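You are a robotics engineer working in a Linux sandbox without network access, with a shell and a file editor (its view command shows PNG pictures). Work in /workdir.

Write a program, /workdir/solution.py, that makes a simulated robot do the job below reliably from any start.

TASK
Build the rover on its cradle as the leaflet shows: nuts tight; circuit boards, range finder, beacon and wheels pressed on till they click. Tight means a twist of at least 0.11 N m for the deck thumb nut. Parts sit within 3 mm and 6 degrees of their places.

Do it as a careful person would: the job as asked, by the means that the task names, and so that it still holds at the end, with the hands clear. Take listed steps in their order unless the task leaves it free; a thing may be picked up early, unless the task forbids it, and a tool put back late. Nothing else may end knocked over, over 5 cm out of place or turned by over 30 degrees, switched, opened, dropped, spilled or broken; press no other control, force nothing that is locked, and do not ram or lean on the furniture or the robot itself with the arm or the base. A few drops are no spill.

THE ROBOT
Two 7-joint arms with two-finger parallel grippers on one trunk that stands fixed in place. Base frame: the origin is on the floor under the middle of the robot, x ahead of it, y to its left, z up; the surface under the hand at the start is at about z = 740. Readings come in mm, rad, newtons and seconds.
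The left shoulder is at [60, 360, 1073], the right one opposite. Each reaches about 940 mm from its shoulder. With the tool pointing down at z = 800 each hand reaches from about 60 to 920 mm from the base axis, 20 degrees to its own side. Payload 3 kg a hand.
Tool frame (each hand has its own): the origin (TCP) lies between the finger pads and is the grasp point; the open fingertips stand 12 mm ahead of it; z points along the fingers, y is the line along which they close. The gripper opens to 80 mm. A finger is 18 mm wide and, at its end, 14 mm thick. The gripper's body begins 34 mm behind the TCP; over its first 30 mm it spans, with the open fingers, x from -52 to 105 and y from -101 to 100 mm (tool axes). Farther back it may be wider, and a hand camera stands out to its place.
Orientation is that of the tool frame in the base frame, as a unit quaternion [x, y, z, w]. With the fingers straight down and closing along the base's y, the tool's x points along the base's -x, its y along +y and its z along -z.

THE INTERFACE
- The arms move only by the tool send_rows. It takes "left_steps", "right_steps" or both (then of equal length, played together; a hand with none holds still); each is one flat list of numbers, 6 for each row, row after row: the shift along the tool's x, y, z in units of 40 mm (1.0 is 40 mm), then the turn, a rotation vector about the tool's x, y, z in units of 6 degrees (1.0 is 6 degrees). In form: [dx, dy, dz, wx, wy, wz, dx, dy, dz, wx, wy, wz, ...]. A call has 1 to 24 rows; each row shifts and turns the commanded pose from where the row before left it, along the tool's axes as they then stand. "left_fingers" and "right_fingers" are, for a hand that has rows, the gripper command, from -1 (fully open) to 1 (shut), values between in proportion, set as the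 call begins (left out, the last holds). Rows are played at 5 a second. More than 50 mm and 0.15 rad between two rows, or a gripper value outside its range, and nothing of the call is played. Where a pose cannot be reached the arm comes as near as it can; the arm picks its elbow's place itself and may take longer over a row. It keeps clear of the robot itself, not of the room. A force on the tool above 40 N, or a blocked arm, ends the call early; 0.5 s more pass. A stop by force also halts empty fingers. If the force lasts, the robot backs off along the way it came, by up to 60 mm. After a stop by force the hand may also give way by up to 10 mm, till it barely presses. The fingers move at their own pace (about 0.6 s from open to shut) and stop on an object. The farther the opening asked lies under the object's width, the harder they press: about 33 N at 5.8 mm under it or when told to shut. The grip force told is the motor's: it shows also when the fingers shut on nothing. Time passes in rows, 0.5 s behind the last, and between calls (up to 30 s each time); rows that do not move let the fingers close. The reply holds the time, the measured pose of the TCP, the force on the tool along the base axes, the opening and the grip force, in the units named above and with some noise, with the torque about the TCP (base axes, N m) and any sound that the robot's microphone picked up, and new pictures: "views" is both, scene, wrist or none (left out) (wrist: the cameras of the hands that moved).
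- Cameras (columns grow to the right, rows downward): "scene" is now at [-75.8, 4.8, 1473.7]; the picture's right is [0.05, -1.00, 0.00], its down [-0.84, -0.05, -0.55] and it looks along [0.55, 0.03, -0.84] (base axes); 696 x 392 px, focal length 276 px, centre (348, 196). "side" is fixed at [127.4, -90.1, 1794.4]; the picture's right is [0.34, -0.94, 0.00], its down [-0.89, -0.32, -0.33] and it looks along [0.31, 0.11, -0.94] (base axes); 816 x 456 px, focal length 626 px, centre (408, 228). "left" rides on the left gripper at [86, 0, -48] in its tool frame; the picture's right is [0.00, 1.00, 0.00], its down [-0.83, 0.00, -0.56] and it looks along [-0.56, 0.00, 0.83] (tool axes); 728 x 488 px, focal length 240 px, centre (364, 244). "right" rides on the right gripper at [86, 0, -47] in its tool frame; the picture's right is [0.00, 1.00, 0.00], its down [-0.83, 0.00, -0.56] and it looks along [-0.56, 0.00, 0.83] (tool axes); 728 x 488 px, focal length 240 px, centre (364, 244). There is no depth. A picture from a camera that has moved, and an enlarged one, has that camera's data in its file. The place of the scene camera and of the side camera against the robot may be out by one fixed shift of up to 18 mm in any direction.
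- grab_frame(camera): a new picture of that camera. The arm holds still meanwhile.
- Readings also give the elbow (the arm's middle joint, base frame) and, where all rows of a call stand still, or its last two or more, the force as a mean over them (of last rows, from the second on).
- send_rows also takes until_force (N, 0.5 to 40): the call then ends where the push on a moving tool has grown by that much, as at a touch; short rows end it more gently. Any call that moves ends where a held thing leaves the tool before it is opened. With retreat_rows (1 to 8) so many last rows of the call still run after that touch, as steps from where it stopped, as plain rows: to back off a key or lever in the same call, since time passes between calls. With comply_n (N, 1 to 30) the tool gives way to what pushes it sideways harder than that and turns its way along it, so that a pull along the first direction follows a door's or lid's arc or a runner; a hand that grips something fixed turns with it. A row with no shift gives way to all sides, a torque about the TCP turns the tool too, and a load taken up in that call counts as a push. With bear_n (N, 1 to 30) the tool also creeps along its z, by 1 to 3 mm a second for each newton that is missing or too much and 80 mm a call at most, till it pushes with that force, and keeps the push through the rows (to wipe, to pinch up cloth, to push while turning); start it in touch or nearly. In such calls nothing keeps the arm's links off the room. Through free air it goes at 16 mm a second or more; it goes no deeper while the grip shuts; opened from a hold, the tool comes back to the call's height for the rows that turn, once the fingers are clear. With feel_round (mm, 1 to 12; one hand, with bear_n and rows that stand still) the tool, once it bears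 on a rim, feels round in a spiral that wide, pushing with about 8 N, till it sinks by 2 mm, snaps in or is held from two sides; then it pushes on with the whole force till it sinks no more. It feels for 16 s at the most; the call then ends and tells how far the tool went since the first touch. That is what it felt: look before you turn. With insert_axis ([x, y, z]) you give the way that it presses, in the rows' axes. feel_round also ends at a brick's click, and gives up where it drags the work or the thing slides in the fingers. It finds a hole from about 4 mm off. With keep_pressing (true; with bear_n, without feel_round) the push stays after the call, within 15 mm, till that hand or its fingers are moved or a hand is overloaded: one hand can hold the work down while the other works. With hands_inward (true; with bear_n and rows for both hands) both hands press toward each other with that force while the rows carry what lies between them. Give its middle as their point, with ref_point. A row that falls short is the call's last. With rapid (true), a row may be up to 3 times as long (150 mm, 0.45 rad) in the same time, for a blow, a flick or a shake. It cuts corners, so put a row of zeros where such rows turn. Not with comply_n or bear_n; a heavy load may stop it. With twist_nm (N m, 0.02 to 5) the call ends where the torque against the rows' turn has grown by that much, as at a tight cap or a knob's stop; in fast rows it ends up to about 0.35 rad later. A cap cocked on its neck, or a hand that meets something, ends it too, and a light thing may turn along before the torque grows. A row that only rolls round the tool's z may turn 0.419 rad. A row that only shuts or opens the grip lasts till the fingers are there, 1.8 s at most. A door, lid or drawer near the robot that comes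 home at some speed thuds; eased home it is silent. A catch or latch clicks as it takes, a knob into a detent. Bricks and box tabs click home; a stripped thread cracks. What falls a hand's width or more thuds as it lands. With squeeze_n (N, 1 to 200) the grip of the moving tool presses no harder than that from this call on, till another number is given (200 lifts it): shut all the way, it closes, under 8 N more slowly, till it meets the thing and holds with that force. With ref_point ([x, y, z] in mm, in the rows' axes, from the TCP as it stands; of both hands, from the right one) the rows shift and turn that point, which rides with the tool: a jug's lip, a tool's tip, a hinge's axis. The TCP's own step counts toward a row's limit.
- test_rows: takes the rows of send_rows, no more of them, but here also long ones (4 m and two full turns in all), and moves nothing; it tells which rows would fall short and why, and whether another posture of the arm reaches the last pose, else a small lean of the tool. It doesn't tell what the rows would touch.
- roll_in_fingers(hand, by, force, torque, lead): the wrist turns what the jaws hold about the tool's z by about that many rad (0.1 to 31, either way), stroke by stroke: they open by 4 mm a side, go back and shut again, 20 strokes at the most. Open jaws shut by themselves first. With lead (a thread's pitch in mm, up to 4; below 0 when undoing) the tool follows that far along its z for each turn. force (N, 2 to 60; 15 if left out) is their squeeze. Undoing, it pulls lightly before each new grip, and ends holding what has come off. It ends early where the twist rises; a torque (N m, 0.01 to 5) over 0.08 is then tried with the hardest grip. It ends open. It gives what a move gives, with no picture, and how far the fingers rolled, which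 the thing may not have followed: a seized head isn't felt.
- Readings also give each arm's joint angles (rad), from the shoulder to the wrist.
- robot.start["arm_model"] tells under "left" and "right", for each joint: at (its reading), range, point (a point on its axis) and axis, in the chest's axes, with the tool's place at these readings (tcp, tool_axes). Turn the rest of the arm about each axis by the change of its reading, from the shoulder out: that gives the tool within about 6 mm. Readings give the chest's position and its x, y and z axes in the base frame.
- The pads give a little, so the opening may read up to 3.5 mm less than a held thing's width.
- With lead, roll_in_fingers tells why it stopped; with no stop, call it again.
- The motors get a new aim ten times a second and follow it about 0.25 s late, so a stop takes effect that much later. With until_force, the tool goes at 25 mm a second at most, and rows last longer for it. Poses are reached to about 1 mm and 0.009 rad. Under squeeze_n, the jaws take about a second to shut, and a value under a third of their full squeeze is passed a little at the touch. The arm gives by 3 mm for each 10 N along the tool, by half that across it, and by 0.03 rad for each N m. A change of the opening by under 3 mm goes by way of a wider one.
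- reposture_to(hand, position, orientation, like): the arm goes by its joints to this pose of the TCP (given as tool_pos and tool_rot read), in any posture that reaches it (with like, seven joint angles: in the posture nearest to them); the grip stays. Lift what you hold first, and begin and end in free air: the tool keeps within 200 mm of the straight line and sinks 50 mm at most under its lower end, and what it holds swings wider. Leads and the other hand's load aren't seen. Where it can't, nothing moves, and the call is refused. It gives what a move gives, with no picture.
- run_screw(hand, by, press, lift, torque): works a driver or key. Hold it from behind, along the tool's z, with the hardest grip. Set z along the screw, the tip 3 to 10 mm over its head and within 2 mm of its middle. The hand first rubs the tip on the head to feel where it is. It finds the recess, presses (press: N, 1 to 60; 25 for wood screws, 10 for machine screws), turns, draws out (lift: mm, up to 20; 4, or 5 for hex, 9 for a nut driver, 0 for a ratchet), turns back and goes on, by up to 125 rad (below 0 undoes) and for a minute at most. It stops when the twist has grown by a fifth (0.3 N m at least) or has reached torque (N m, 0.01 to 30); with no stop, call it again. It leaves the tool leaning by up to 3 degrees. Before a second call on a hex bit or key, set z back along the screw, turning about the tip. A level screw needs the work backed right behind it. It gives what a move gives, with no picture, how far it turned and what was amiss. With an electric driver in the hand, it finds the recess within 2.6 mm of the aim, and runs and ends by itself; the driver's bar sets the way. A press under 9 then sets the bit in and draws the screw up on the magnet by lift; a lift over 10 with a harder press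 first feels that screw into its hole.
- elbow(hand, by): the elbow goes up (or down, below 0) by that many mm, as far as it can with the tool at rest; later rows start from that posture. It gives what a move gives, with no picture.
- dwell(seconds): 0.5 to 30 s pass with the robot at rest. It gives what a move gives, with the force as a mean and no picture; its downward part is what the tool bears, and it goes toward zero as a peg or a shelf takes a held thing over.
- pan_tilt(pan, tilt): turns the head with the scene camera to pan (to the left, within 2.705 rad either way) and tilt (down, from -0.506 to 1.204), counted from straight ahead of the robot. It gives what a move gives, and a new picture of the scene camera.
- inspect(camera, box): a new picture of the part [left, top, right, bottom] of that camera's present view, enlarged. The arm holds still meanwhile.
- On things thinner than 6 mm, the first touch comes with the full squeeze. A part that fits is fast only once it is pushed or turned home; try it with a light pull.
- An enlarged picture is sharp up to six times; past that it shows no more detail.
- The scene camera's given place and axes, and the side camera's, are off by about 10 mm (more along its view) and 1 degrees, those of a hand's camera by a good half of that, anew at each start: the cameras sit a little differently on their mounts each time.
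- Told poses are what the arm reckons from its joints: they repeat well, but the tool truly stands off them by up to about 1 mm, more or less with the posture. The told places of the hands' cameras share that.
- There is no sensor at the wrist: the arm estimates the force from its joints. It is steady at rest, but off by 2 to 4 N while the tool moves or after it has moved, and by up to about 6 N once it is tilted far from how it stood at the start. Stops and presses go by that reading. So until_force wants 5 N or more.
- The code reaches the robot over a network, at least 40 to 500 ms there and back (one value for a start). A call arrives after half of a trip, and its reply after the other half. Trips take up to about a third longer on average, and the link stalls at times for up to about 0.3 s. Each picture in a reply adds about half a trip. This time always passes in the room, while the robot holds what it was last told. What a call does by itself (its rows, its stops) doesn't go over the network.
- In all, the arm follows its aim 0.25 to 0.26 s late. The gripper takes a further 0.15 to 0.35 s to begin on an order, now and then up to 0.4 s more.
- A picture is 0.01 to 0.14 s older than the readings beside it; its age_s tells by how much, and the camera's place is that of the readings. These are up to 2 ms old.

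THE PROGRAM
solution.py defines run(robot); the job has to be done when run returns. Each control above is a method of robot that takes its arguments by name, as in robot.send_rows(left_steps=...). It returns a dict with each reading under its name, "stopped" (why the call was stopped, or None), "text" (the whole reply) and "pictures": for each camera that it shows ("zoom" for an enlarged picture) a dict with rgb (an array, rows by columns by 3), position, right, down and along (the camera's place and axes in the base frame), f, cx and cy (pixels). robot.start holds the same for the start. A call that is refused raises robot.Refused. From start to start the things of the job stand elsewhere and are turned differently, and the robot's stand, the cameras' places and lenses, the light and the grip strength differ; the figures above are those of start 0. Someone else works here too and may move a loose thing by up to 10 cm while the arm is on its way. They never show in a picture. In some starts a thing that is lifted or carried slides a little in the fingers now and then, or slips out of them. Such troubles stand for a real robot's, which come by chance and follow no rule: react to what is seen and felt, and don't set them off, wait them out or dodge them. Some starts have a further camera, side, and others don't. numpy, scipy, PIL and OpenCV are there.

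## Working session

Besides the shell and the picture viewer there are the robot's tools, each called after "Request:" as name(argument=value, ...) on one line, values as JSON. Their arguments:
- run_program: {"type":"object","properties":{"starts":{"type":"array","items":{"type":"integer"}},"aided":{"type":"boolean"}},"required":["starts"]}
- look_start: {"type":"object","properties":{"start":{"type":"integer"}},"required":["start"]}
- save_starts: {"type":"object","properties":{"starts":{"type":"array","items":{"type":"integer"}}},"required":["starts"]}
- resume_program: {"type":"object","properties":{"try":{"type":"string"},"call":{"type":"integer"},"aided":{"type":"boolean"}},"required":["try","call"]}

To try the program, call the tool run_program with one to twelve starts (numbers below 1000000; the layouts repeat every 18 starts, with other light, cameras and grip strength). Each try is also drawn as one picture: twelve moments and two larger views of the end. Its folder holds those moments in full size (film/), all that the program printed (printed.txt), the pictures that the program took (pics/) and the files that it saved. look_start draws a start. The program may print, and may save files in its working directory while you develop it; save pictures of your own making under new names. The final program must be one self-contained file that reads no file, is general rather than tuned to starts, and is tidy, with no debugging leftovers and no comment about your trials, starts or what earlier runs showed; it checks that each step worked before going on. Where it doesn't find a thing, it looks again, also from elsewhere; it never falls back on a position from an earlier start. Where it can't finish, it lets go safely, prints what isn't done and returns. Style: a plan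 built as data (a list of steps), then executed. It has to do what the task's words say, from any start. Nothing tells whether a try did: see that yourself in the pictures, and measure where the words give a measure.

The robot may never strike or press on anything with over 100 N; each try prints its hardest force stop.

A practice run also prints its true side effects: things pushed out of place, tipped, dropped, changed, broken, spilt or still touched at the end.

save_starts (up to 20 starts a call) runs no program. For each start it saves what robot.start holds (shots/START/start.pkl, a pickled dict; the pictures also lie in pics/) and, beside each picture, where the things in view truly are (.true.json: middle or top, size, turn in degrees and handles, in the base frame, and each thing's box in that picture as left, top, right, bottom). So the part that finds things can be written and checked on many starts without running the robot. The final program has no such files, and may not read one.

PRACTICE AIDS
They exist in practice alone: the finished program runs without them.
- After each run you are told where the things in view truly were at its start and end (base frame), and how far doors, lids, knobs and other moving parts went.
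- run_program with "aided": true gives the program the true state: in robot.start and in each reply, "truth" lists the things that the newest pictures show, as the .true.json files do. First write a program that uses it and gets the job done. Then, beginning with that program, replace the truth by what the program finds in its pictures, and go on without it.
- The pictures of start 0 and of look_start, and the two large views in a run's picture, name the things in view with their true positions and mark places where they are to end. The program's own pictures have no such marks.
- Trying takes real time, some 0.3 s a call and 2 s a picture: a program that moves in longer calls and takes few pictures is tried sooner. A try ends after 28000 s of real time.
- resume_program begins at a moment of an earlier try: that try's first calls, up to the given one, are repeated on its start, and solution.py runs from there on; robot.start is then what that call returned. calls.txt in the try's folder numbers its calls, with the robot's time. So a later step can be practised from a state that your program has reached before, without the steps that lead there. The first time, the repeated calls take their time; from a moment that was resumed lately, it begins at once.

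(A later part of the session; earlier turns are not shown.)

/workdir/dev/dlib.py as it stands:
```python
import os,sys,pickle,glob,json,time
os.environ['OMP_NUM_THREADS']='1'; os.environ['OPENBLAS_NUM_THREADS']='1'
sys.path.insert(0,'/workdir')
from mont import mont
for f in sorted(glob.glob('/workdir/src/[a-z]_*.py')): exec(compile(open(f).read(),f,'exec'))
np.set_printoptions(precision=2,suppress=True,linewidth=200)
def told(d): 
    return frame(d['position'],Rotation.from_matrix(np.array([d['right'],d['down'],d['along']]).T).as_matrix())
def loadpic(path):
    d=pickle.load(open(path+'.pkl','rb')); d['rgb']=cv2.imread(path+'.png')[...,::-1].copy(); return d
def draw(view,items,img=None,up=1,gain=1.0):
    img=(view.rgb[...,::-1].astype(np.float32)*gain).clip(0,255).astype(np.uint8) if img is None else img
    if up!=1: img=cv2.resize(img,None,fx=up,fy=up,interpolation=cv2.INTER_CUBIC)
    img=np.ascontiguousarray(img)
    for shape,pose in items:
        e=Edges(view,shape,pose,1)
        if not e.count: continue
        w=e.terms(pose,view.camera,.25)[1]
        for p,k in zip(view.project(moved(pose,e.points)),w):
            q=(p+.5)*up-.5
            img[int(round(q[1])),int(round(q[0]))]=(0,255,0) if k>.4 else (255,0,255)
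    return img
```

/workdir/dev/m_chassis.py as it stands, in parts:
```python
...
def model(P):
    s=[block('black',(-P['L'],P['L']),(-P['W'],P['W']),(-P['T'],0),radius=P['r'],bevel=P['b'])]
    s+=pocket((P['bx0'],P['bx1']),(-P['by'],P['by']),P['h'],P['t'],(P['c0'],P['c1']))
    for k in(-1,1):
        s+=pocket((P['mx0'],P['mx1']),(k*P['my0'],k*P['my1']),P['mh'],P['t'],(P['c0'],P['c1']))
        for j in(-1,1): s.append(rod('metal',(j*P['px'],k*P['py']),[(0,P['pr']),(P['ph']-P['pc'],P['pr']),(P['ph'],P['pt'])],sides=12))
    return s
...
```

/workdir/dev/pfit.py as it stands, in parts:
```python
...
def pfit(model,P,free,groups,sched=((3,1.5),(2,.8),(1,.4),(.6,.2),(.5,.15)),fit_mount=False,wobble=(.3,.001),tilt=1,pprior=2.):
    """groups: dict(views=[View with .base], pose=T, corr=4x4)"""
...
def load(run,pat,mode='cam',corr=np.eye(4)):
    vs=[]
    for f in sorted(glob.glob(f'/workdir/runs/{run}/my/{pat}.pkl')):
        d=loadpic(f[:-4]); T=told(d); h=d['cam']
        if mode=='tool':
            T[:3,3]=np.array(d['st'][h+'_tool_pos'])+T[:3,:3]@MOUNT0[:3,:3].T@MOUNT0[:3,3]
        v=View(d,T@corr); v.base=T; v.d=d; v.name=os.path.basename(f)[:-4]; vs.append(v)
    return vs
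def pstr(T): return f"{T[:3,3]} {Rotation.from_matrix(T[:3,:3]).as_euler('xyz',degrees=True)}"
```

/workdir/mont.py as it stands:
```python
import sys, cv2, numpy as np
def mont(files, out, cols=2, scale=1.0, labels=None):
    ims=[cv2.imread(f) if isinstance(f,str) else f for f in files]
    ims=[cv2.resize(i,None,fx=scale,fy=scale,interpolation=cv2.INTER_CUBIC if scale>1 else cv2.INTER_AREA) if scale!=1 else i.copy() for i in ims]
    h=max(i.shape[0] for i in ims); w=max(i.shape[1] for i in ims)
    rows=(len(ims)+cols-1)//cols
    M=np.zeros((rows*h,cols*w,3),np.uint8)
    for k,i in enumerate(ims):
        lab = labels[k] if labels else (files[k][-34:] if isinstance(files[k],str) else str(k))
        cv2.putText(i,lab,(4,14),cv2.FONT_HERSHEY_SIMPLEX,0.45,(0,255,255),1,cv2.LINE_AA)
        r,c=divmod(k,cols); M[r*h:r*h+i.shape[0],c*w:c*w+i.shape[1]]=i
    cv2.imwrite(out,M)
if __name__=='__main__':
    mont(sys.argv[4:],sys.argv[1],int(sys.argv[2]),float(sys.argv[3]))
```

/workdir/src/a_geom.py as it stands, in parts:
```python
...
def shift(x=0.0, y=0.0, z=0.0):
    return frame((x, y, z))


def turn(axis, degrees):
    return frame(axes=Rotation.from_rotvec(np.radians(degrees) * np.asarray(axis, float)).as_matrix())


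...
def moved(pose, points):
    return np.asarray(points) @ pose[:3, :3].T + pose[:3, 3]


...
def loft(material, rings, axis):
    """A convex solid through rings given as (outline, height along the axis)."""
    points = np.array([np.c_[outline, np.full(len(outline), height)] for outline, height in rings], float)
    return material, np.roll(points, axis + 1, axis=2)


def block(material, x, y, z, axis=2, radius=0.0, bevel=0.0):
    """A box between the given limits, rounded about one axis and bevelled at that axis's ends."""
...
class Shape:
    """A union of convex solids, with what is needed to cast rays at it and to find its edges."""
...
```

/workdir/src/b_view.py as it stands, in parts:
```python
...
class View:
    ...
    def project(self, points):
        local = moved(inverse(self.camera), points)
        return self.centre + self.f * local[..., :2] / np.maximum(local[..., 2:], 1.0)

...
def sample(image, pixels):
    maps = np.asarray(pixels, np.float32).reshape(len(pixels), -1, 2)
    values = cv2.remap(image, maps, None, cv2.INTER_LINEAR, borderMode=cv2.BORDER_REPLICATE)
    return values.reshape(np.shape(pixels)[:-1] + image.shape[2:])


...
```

View /workdir/v/a.png

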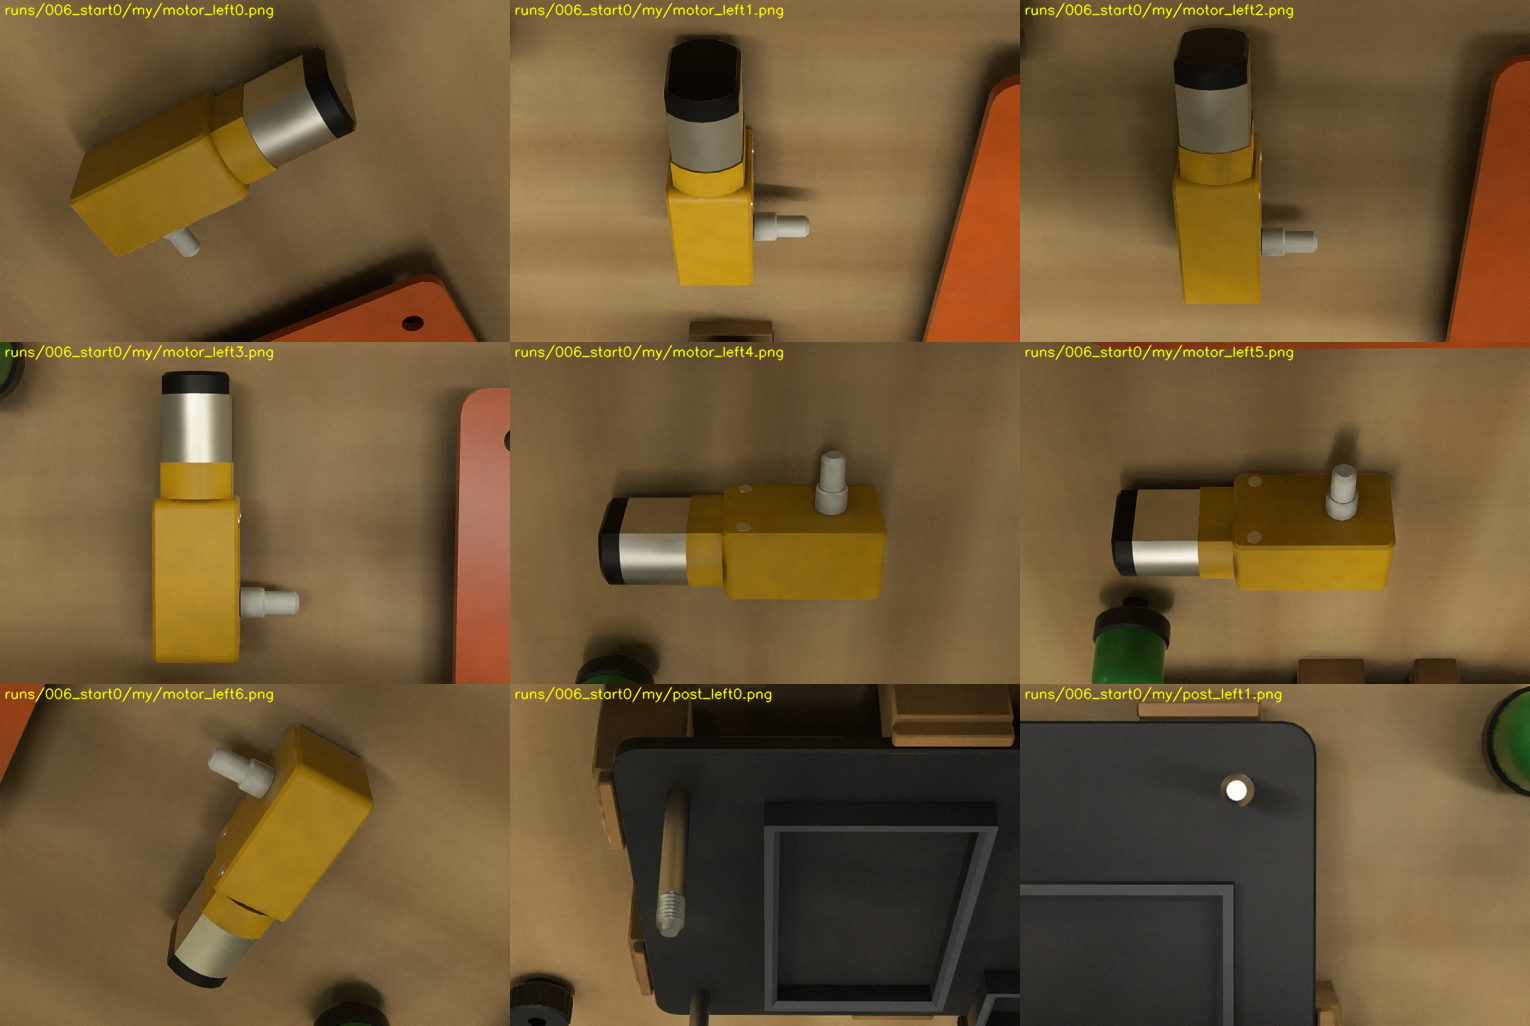

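```bash
cd /workdir; cat > dev/t.py <<'E'
exec(open('/workdir/dev/m_chassis.py').read().split("if __name__")[0])
corr=pickle.load(open('dev/corr.pkl','rb'))
P=dict(L=88,W=53,T=4,r=6.5,b=.4,bx0=-59.6,bx1=-14.6,by=38.5,h=7,mh=7,t=3,c0=1.4,c1=2,mx0=-5.6,mx1=67,my0=27,my1=53,px=76,py=40,pr=2.5,ph=31,pc=2.2,pt=1.5)
G=[dict(views=load(f'006_start{r}','chassis*')+load(f'006_start{r}','post*'),pose=shift(480,0,775),corr=corr[r]) for r in (0,18,36,54,72)]
P1=pfit(model,P,[],G,sched=((4,2),(3,1.2),(2,.6)),fit_mount=True,wobble=(.3,.001),tilt=.001)
P1=pfit(model,P,[k for k in P if k not in ('L','b')],G,fit_mount=True,wobble=(.3,.001),tilt=.001,sched=((1.5,.5),(1,.3),(.8,.2),(.6,.15),(.6,.12)),pprior=.1)
for g in G:
    print(pstr(g['pose']),pstr(g['corr']),np.array([v.sup for v in g['views']]))
S=Shape(model(P1)); mont([draw(v,[(S,G[0]['pose'])],gain=1.8) for v in G[0]['views'][6:]],'/workdir/v/a.png',2)
pickle.dump({r:g['corr'] for r,g in zip((0,18,36,54,72),G)},open('/workdir/dev/corr.pkl','wb'))
E
time python3 dev/t.py
```

```text
W=52.99 T=3.58 r=6.65 bx0=-59.41 bx1=-14.57 by=38.39 h=5.89 mh=6.85 t=3.11 c0=1.12 c1=2.93 mx0=-5.55 mx1=66.29 my0=26.98 my1=52.84 px=75.86 py=39.95 pr=2.33 ph=30.87 pc=2.26 pt=1.48
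[480.68   0.05 775.39] [0.04 0.05 0.22] [ 5.42 -1.1   1.69] [-0.1  -0.05 -0.14] [0.69 0.63 0.69 0.68 0.64 0.68 0.63 0.66 0.6  0.65]
[480.1    1.2  775.89] [0.11 0.01 0.2 ] [ 3.77 -0.79  0.16] [-0.54 -0.68 -0.38] [0.64 0.63 0.65 0.69 0.67 0.69]
[482.04   0.31 775.69] [-0.03 -0.08  0.26] [ 0.4  -2.11 -8.56] [-0.06  0.04 -0.29] [0.68 0.62 0.67 0.67 0.64 0.67]
[480.72   1.95 776.22] [ 0.15 -0.    0.05] [-2.1   3.99  5.66] [-0.24  0.16  0.3 ] [0.7  0.66 0.68 0.69 0.66 0.69]
[480.43   0.69 775.67] [ 0.07 -0.14  0.1 ] [-1.5  -4.67 -5.18] [-0.67 -0.44  0.35] [0.64 0.61 0.66 0.69 0.68 0.7 ]
real	0m13.940s
user	0m12.865s
sys	0m1.028s
```

View /workdir/v/a.png

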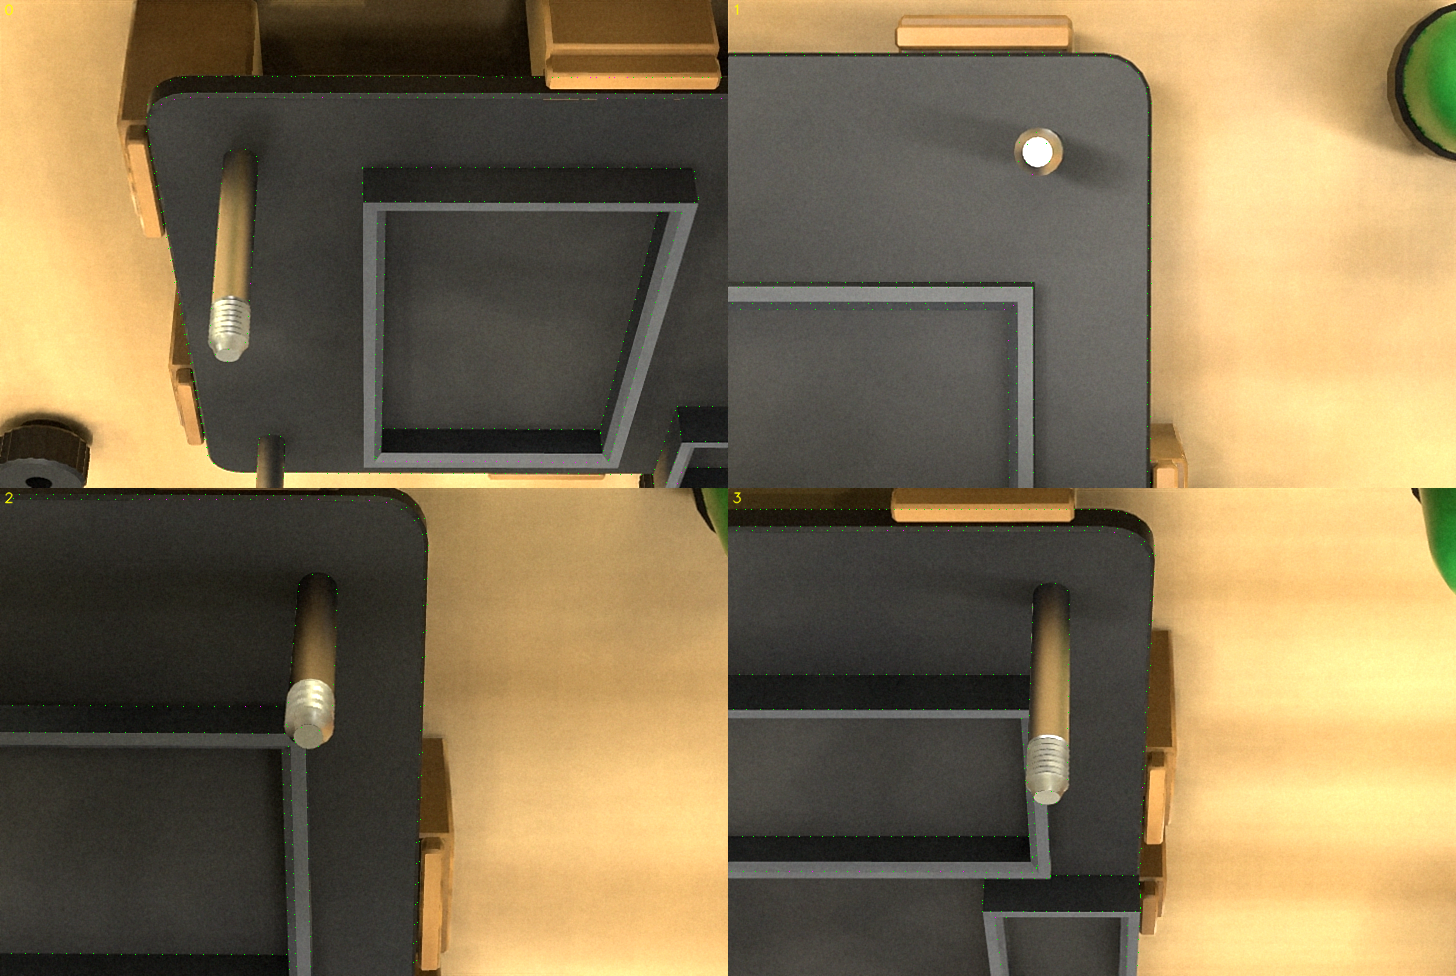

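```bash
cd /workdir; python3 - <<'E'
import glob,cv2,numpy as np
from mont import mont
def g(fs,k=1.5): return [(cv2.imread(f)*k).clip(0,255).astype(np.uint8) for f in fs]
mont(g(sorted(glob.glob('runs/006_start72/my/controller*.png'))[:6]),'v/a.png',2)
mont(g(sorted(glob.glob('runs/006_start54/my/deck*.png')),1.3),'v/b.png',2)
E
```

```text
(no output)
```

View /workdir/v/a.png

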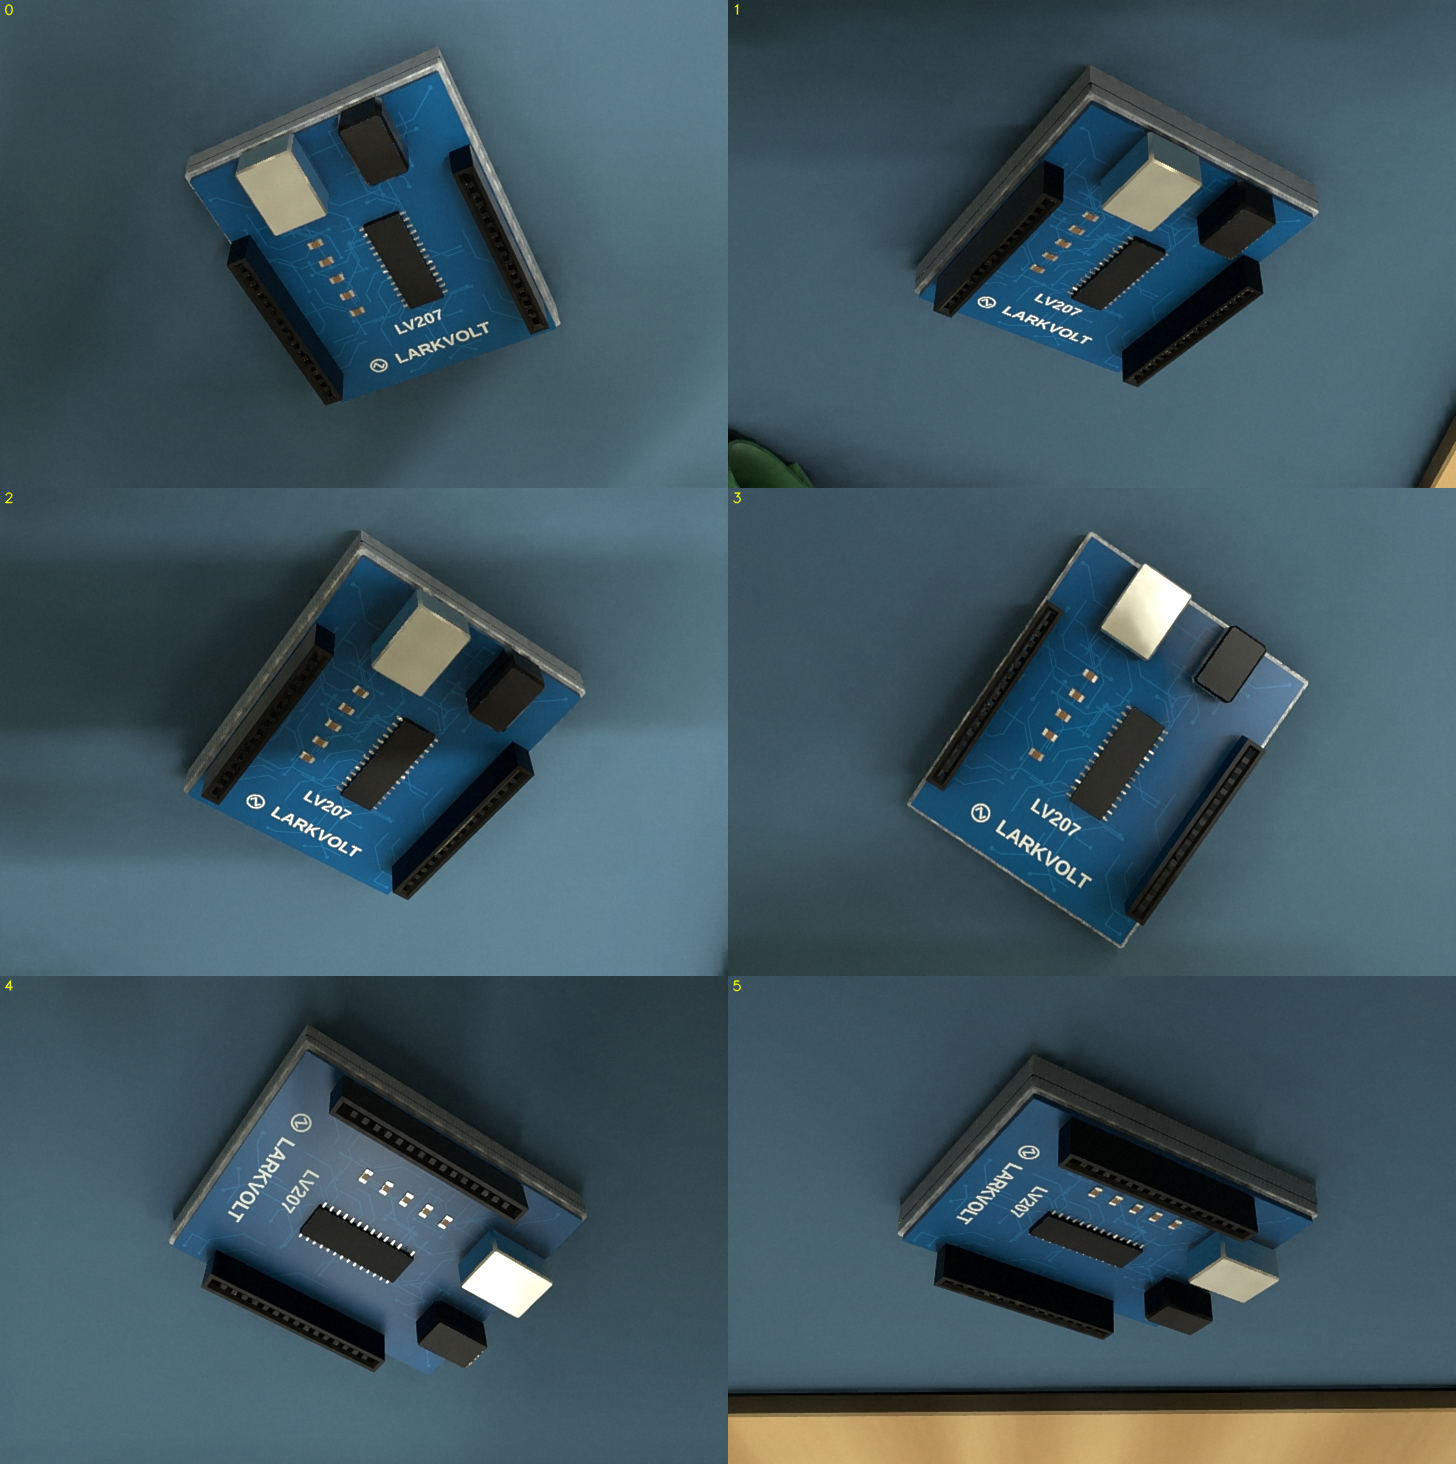

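View /workdir/v/b.png

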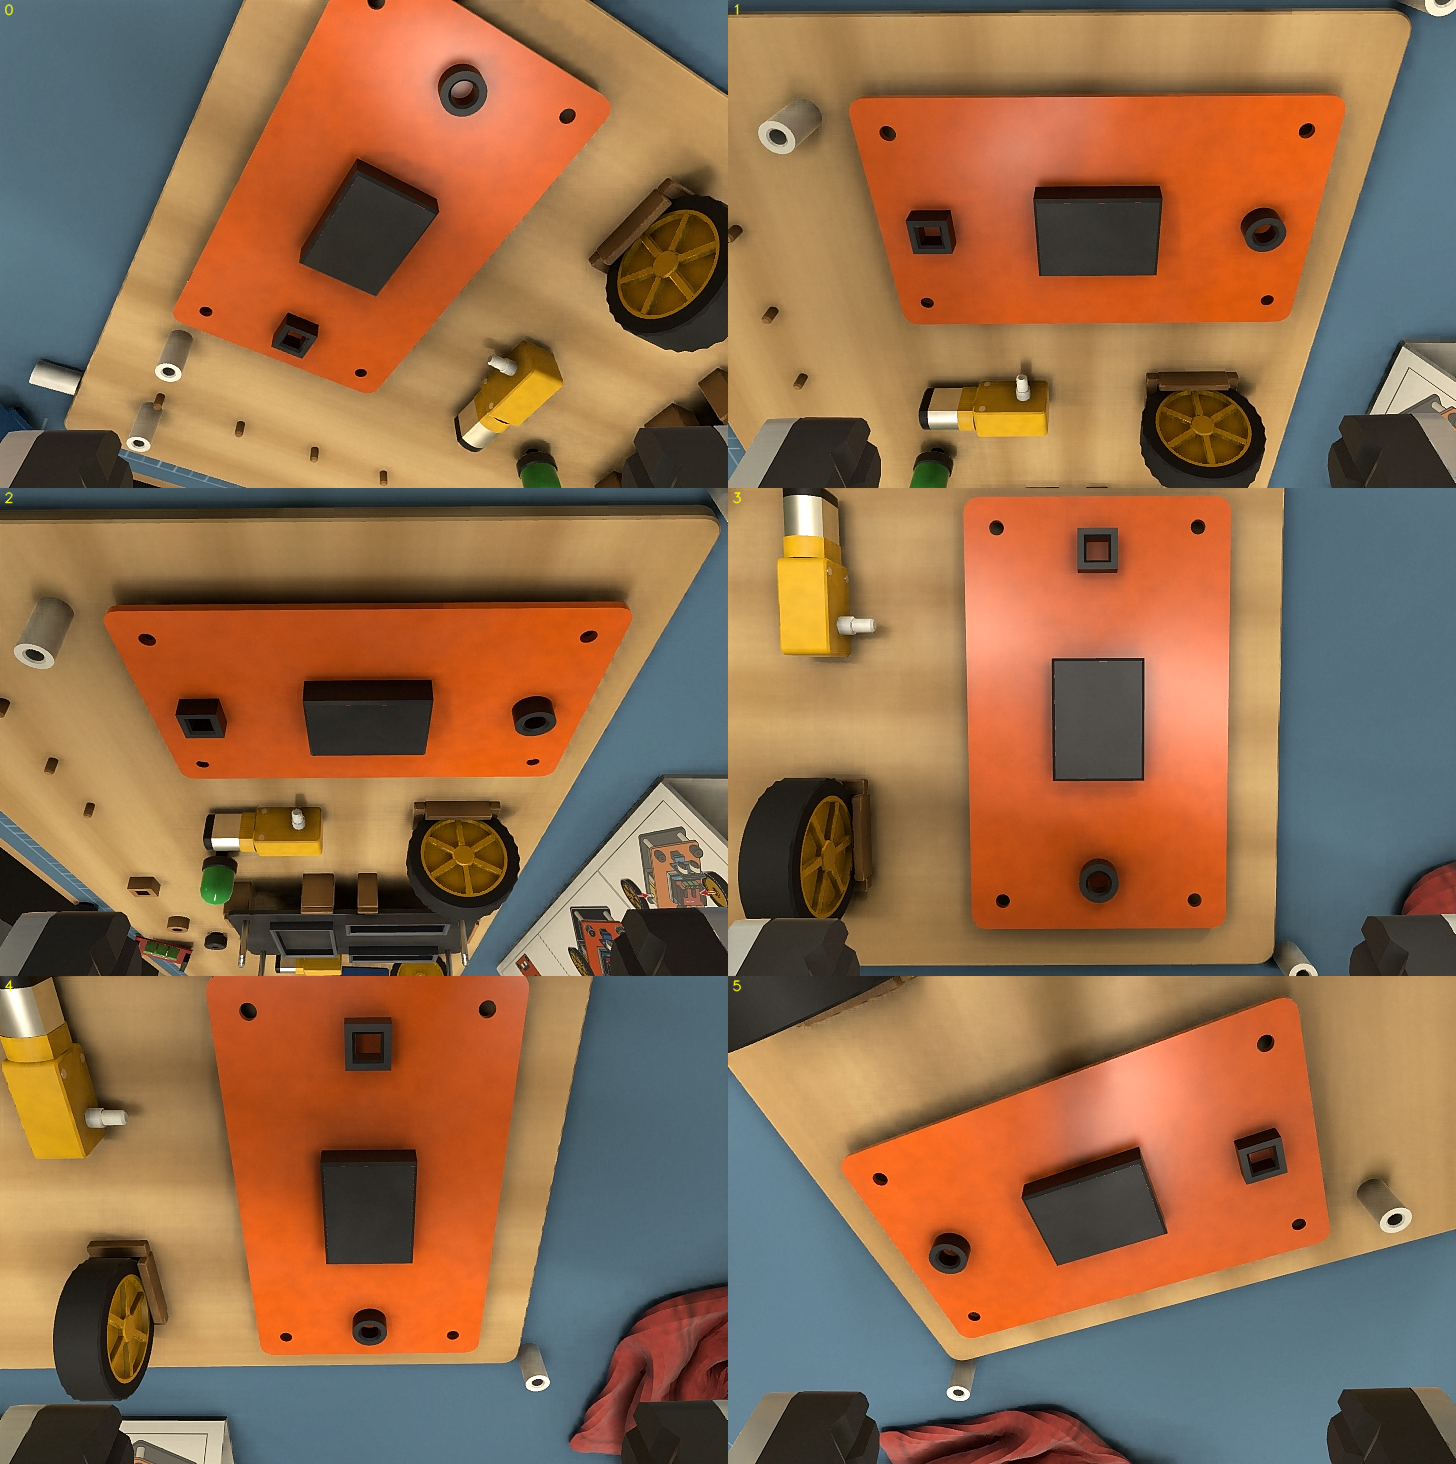

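```bash
cd /workdir; cat > dev/m_parts.py <<'E'
exec(open('/workdir/dev/pfit.py').read())
corr=pickle.load(open('/workdir/dev/corr.pkl','rb'))
def ortho(v,T,z,size,res=8,gain=1.5):
    """rectified picture of the plane z of frame T: x to the right, y up; with 5 mm grid"""
    n=int(size*res); u=(np.arange(n)-n/2+.5)/res
    pts=np.stack([*np.meshgrid(u,-u),np.full((n,n),z)],-1)
    img=(sample(v.rgb,v.project(moved(T,pts)))[...,::-1]*gain).clip(0,255).astype(np.uint8).copy()
    for k in np.arange(-100,101,5):
        if abs(k)>size/2: continue
        for j in np.arange(-100,101,5):
            if abs(j)>size/2: continue
            cv2.circle(img,(int(n/2+k*res),int(n/2-j*res)),2 if k%10==0 and j%10==0 else 1,(0,0,255) if k==0 or j==0 else (0,255,0),-1)
    return img
def ring(material,c,ri,ro,z0,z1,n=12,ch=0,axis=2,ph=0):
    t=np.arange(n+1)*2*np.pi/n+ph; u=np.c_[np.cos(t),np.sin(t)]; out=[]
    for k in range(n):
        lv=[(ri,z0),(ri,z1)] if not ch else [(ri,z0),(ri,z1-ch[1]),(ri+ch[0],z1)]
        out.append(loft(material,[(np.add(c,[ro*u[k],ro*u[k+1],r*u[k+1],r*u[k]]),z) for r,z in lv],axis))
    return out
def flat_rod(material,x,r,w,zc):
    t=np.arcsin(min(w/r,.99)); a=np.r_[np.linspace(np.pi/2-t,np.pi/2+t,9),np.linspace(-np.pi/2-t,-np.pi/2+t,9)]
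    o=np.c_[r*np.cos(a),zc+r*np.sin(a)]
    return loft(material,[(o,x[0]),(o,x[1])],0)
def motor(P):
    return [block('yellow',(P['g0'],P['g1']),(-P['w'],P['w']),(-P['h'],P['h']),radius=P['b'],bevel=P['b']*.9),
      flat_rod('yellow',(P['c1'],P['g0']+.5),P['cr'],P['cw'],0),flat_rod('metal',(P['k1'],P['c1']),P['kr'],P['kw'],0),flat_rod('black',(P['e'],P['k1']),P['kr'],P['kw'],0),
      rod('white',(0,P['sx']),[(P['w'],P['s0']),(P['sy'],P['s0'])],axis=1,sides=16),rod('white',(0,P['sx']),[(P['sy'],P['s1']),(P['se']-.8,P['s1']),(P['se'],P['s1']-.7)],axis=1,sides=16)]
PM=dict(g0=-4.5,g1=32.5,w=9.5,h=11,b=.8,c1=-12.5,cr=10.5,cw=8.2,k1=-28,kr=10,kw=7.7,e=-32.5,sx=21,s0=3.5,sy=15,s1=2.7,se=23.5)
def deck(P):
    s=[block('orange',(-P['L'],P['L']),(-P['W'],P['W']),(-P['T'],0),radius=P['r'])]
    o=lambda i:np.array([(P['bx1']-i,P['by']-i),(P['bx0']+i,P['by']-i),(P['bx0']+i,i-P['by']),(P['bx1']-i,i-P['by'])])
    s.append(loft('black',[(o(0),0),(o(0),P['bh']-P['bc1']),(o(P['bc0']),P['bh'])],2))
    s+=ring('black',(P['rx'],0),P['ri'],P['ro'],0,P['rh'],16)
    s+=ring('black',(P['qx'],0),P['qi']*2**.5,P['qo']*2**.5,0,P['qh'],4,ph=np.pi/4)
    s+=[rod('black',(j*P['px'],k*P['py']),[(-.1,P['pr']),(0.02,P['pr'])],sides=16) for j in(-1,1) for k in(-1,1)]
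    return s
PD=dict(L=88,W=53,T=3,r=6.5,bx0=-24,bx1=24,by=18,bh=10,bc0=1,bc1=1,rx=66,ri=4.5,ro=8,rh=8,qx=-67,qi=4.5,qo=8,qh=8,px=76,py=40,pr=3)
def controller(P):
    s=[block('metal',(-P['L'],P['L']),(-P['W'],P['W']),(0,P['T']),radius=.6),block('blue',(-P['l'],P['l']),(-P['w'],P['w']),(P['T'],P['t']))]
    s+=[block('black',(P['h0'],P['h1']),(k*P['hy0'],k*P['hy1']),(P['t'],P['hh'])) for k in(-1,1)]
    s+=[block('metal',(P['u0'],P['u1']),(P['uy0'],P['uy1']),(P['t'],P['uh'])),block('black',(P['j0'],P['j1']),(P['jy0'],P['jy1']),(P['t'],P['jh'])),block('black',(P['c0'],P['c1']),(P['cy0'],P['cy1']),(P['t'],P['ch']))]
    return s
PC=dict(L=35,W=28,T=7.5,l=34,w=27,t=9,h0=-28,h1=16,hy0=22,hy1=26,hh=18,u0=19,u1=35,uy0=3,uy1=15,uh=17,j0=21,j1=35,jy0=-17,jy1=-8,jh=16,c0=-16,c1=7,cy0=-8,cy1=0,ch=12)
def battery(P):
    return [block('blue',(-P['W'],P['W']),(-P['L'],P['L']),(0,P['H']),radius=P['r'],bevel=P['b']),block('white',(P['x0'],P['x1']),(-P['y'],P['y']),(P['H']-.1,P['H']+.05))]
PB=dict(W=19,L=35,H=19,r=2.6,b=1.5,x0=-12,x1=12,y=28)
def show(model,P,G,out='a',gain=1.5,sel=slice(0,6),cols=2):
    S=Shape(model(P)); mont([draw(v,[(S,g['pose'])],gain=gain) for g in G for v in g['views']][sel],f'/workdir/v/{out}.png',cols)
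    for g in G: print(pstr(g['pose']),np.array([v.sup for v in g['views']]))
SCH=((3,1.5),(2,.8),(1.5,.5),(1,.3),(.6,.15),(.5,.1))
E
cat > dev/t.py <<'E'
exec(open('/workdir/dev/m_parts.py').read())
G=[dict(views=load('006_start0','motor*'),pose=shift(431,149,759),corr=corr[0])]
pfit(motor,PM,[],G,sched=((8,4),(4,2),(2,1)),tilt=.001)
P=pfit(motor,PM,[k for k in PM if k!='g1'],G,sched=SCH,tilt=.001,pprior=.3); show(motor,P,G,'a')
G=[dict(views=load('006_start54','deck*'),pose=shift(490,262,760),corr=corr[54])]
pfit(deck,PD,[],G,sched=((8,4),(4,2),(2,1)),tilt=.001)
P=pfit(deck,PD,[k for k in PD],G,sched=SCH,tilt=.001,pprior=.3); show(deck,P,G,'b')
vs=load('006_start72','controller*',corr=corr[72]); vb=load('006_start72','battery*',corr=corr[72])
print([t for t in json.load(open('shots/0/pics/000_side.true.json'))] if 0 else '')
mont([ortho(vs[3],shift(433,-436,740),9,100,7),ortho(vb[3],shift(477,-234,748),19,100,7)],'v/c.png',2)
E
time python3 dev/t.py
```

```text
g0=-3.99 w=9.50 h=10.15 b=0.03 c1=-12.09 cr=10.97 cw=7.84 k1=-27.14 kr=10.48 kw=7.46 e=-31.13 sx=21.00 s0=3.54 sy=15.49 s1=2.73 se=23.41
[431.79 148.26 757.75] [-0.03  0.18  0.24] [0.66 0.67 0.66 0.7  0.72 0.67 0.65]
L=88.08 W=53.02 T=2.73 r=6.27 bx0=-24.00 bx1=23.96 by=17.99 bh=9.86 bc0=-0.06 bc1=1.00(±0.3) rx=66.05 ri=4.17 ro=8.02 rh=7.74 qx=-66.03 qi=5.17 qo=7.80 qh=8.08 px=76.08 py=40.03 pr=2.74
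[490.24 263.62 759.36] [ 0.06 -0.01  0.04] [0.76 0.73 0.75 0.76 0.76 0.69]

real	0m4.712s
user	0m4.347s
sys	0m0.345s
```

View /workdir/v/c.png

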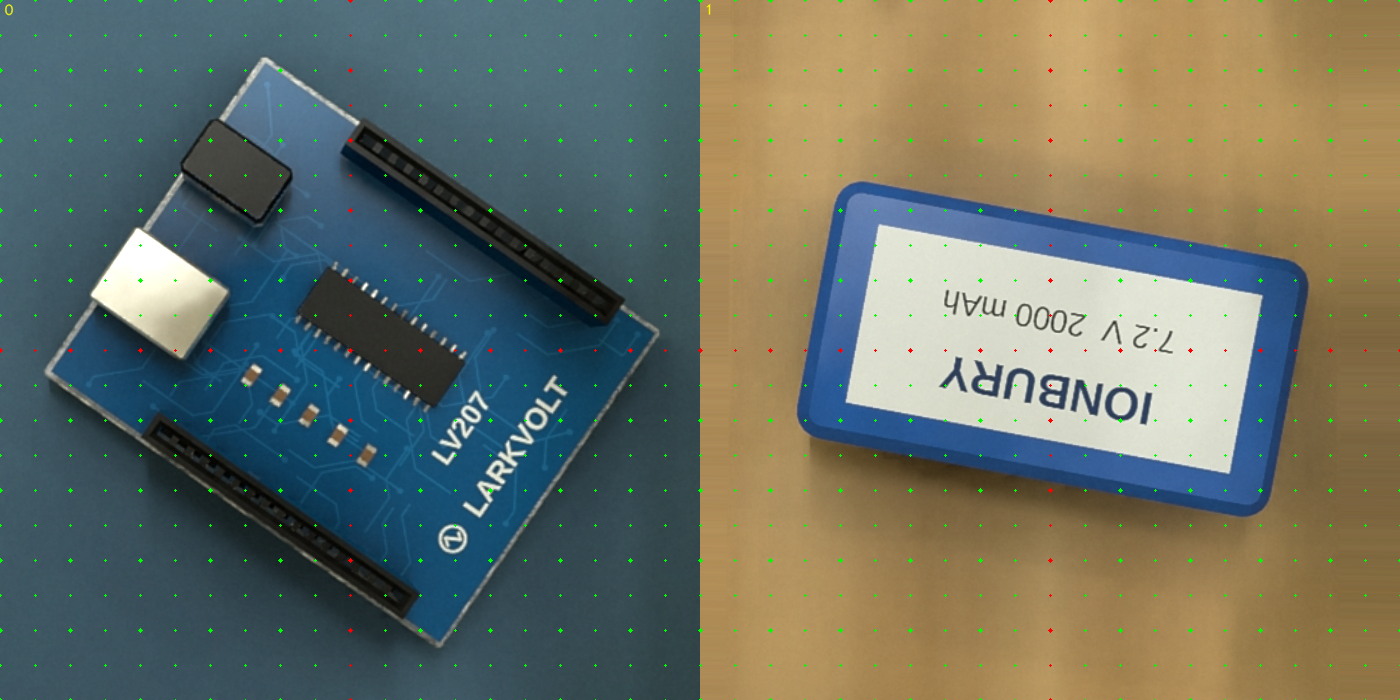

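```bash
cd /workdir; cat > dev/t.py <<'E'
exec(open('/workdir/dev/m_parts.py').read())
G=[dict(views=load('006_start0','motor*'),pose=shift(431,149,759),corr=corr[0])]
PM.update(b=1,k1=-27.5,e=-31.5,cr=11,kr=10.5,kw=7.5,cw=7.8)
pfit(motor,PM,[],G,sched=((8,4),(4,2),(2,1),(1,.3)),tilt=.001)
P=pfit(motor,PM,[k for k in PM if k not in('g1','b','h')],G,sched=SCH[2:],tilt=.001,pprior=.3); show(motor,P,G,'a')
G=[dict(views=load('006_start72','controller*'),pose=shift(433,-436,740)@turn(Z,145),corr=corr[72])]
pfit(controller,PC,[],G,sched=((4,2),(2,1)),tilt=.001)
P=pfit(controller,PC,[k for k in PC if k not in 'LWlw'],G,sched=SCH,tilt=.001,pprior=.3); show(controller,P,G,'b')
G=[dict(views=load('006_start72','battery*'),pose=shift(477,-234,748)@turn(Z,-100),corr=corr[72])]
pfit(battery,PB,[],G,sched=((4,2),(2,1)),tilt=.001)
P=pfit(battery,PB,[k for k in PB if k not in 'H'],G,sched=SCH,tilt=.001,pprior=.3); show(battery,P,G,'c')
def g(fs,k=1.5): return [(cv2.imread(f)*k).clip(0,255).astype(np.uint8) for f in fs]
mont(g(sorted(glob.glob('runs/006_start18/my/shield*.png'))+sorted(glob.glob('runs/006_start54/my/finder*.png'))+sorted(glob.glob('runs/006_start54/my/spacer*.png'))),'v/c.png',2)
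E
time python3 dev/t.py
```

```text
g0=-4.01 w=9.55 c1=-12.05 cr=11.00 cw=7.84 k1=-27.10 kr=10.50 kw=7.46 e=-31.09 sx=21.02 s0=3.53 sy=15.53 s1=2.72 se=23.43
[431.76 148.15 757.8 ] [0.06 0.14 0.22] [0.64 0.62 0.64 0.67 0.64 0.63 0.62]
T=7.60 t=9.34 h0=-25.85 h1=17.71 hy0=22.33 hy1=26.61 hh=17.75 u0=19.13 u1=34.98 uy0=3.08 uy1=14.81 uh=16.65 j0=21.47 j1=34.46 jy0=-15.10 jy1=-6.99 jh=16.85 c0=-13.97 c1=9.83 cy0=-7.99 cy1=-0.13 ch=10.70
[ 433.68 -435.86  739.36] [ -0.29   0.13 145.16] [0.68 0.66 0.67 0.75 0.67 0.7  0.72]
W=18.97 L=34.94 r=4.04 b=2.00 x0=-13.06 x1=12.98 y=28.03
[ 477.37 -233.23  747.28] [   0.03    0.24 -100.47] [0.75 0.76 0.77 0.77 0.75 0.76 0.67]
real	0m4.605s
user	0m4.331s
sys	0m0.255s
```

View /workdir/v/c.png

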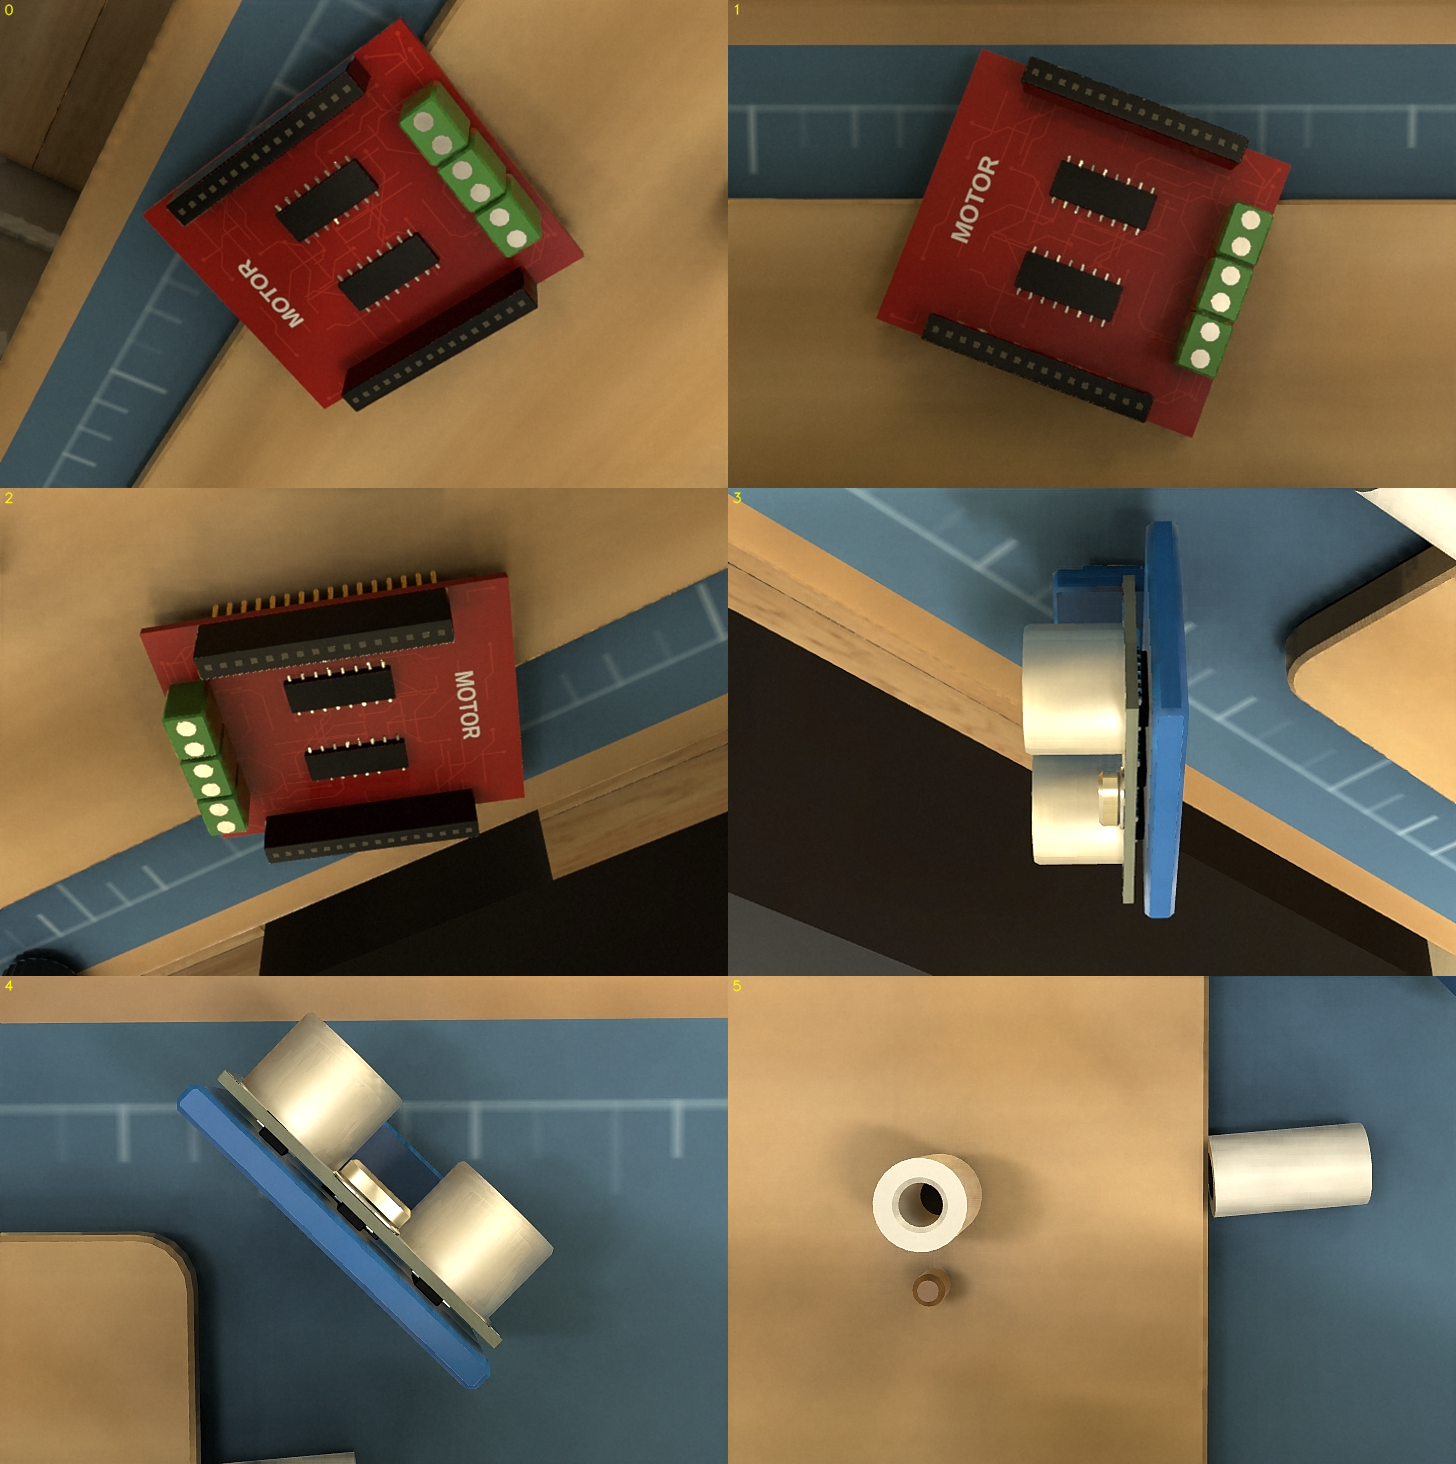

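```bash
cd /workdir; ls shots/0 shots/0/pics; python3 - <<'E'
import json,glob
j=json.load(open(glob.glob('shots/0/pics/*scene.true.json')[0])); print(str(j)[:700])
E
```

```text
shots/0:
pics
start.pkl

shots/0/pics:
000_left.json
000_left.png
000_left.true.json
000_right.json
000_right.png
000_right.true.json
000_scene.json
000_scene.png
000_scene.true.json
000_side.json
000_side.png
000_side.true.json
{'time_s': 0.0, 'things': [{'name': 'gear motor', 'centre': [431.0, 156.0, 759.0], 'size': [22.0, 65.0, 33.0], 'yaw': 87.0, 'tilt': 90, 'foot_top_z': [748.0, 770.0], 'box': [299, 174, 310, 194]}, {'name': 'gear motor', 'centre': [432.0, -155.0, 759.0], 'size': [22.0, 65.0, 33.0], 'yaw': 93.0, 'tilt': 90, 'foot_top_z': [748.0, 770.0], 'box': [396, 179, 407, 200]}, {'name': 'battery pack', 'centre': [477.0, -234.0, 757.0], 'size': [70.0, 38.0, 19.0], 'yaw': 169.0, 'tilt': 0, 'foot_top_z': [748.0, 767.0], 'box': [418, 169, 433, 190]}, {'name': 'deck spacer', 'centre': [319.0, 352.0, 746.0], 'size': [11.0, 11.0, 22.0], 'yaw': -175.0, 'tilt': 90, 'foot_top_z': [740.0, 751.0], 'box': [229, 211, 23
```

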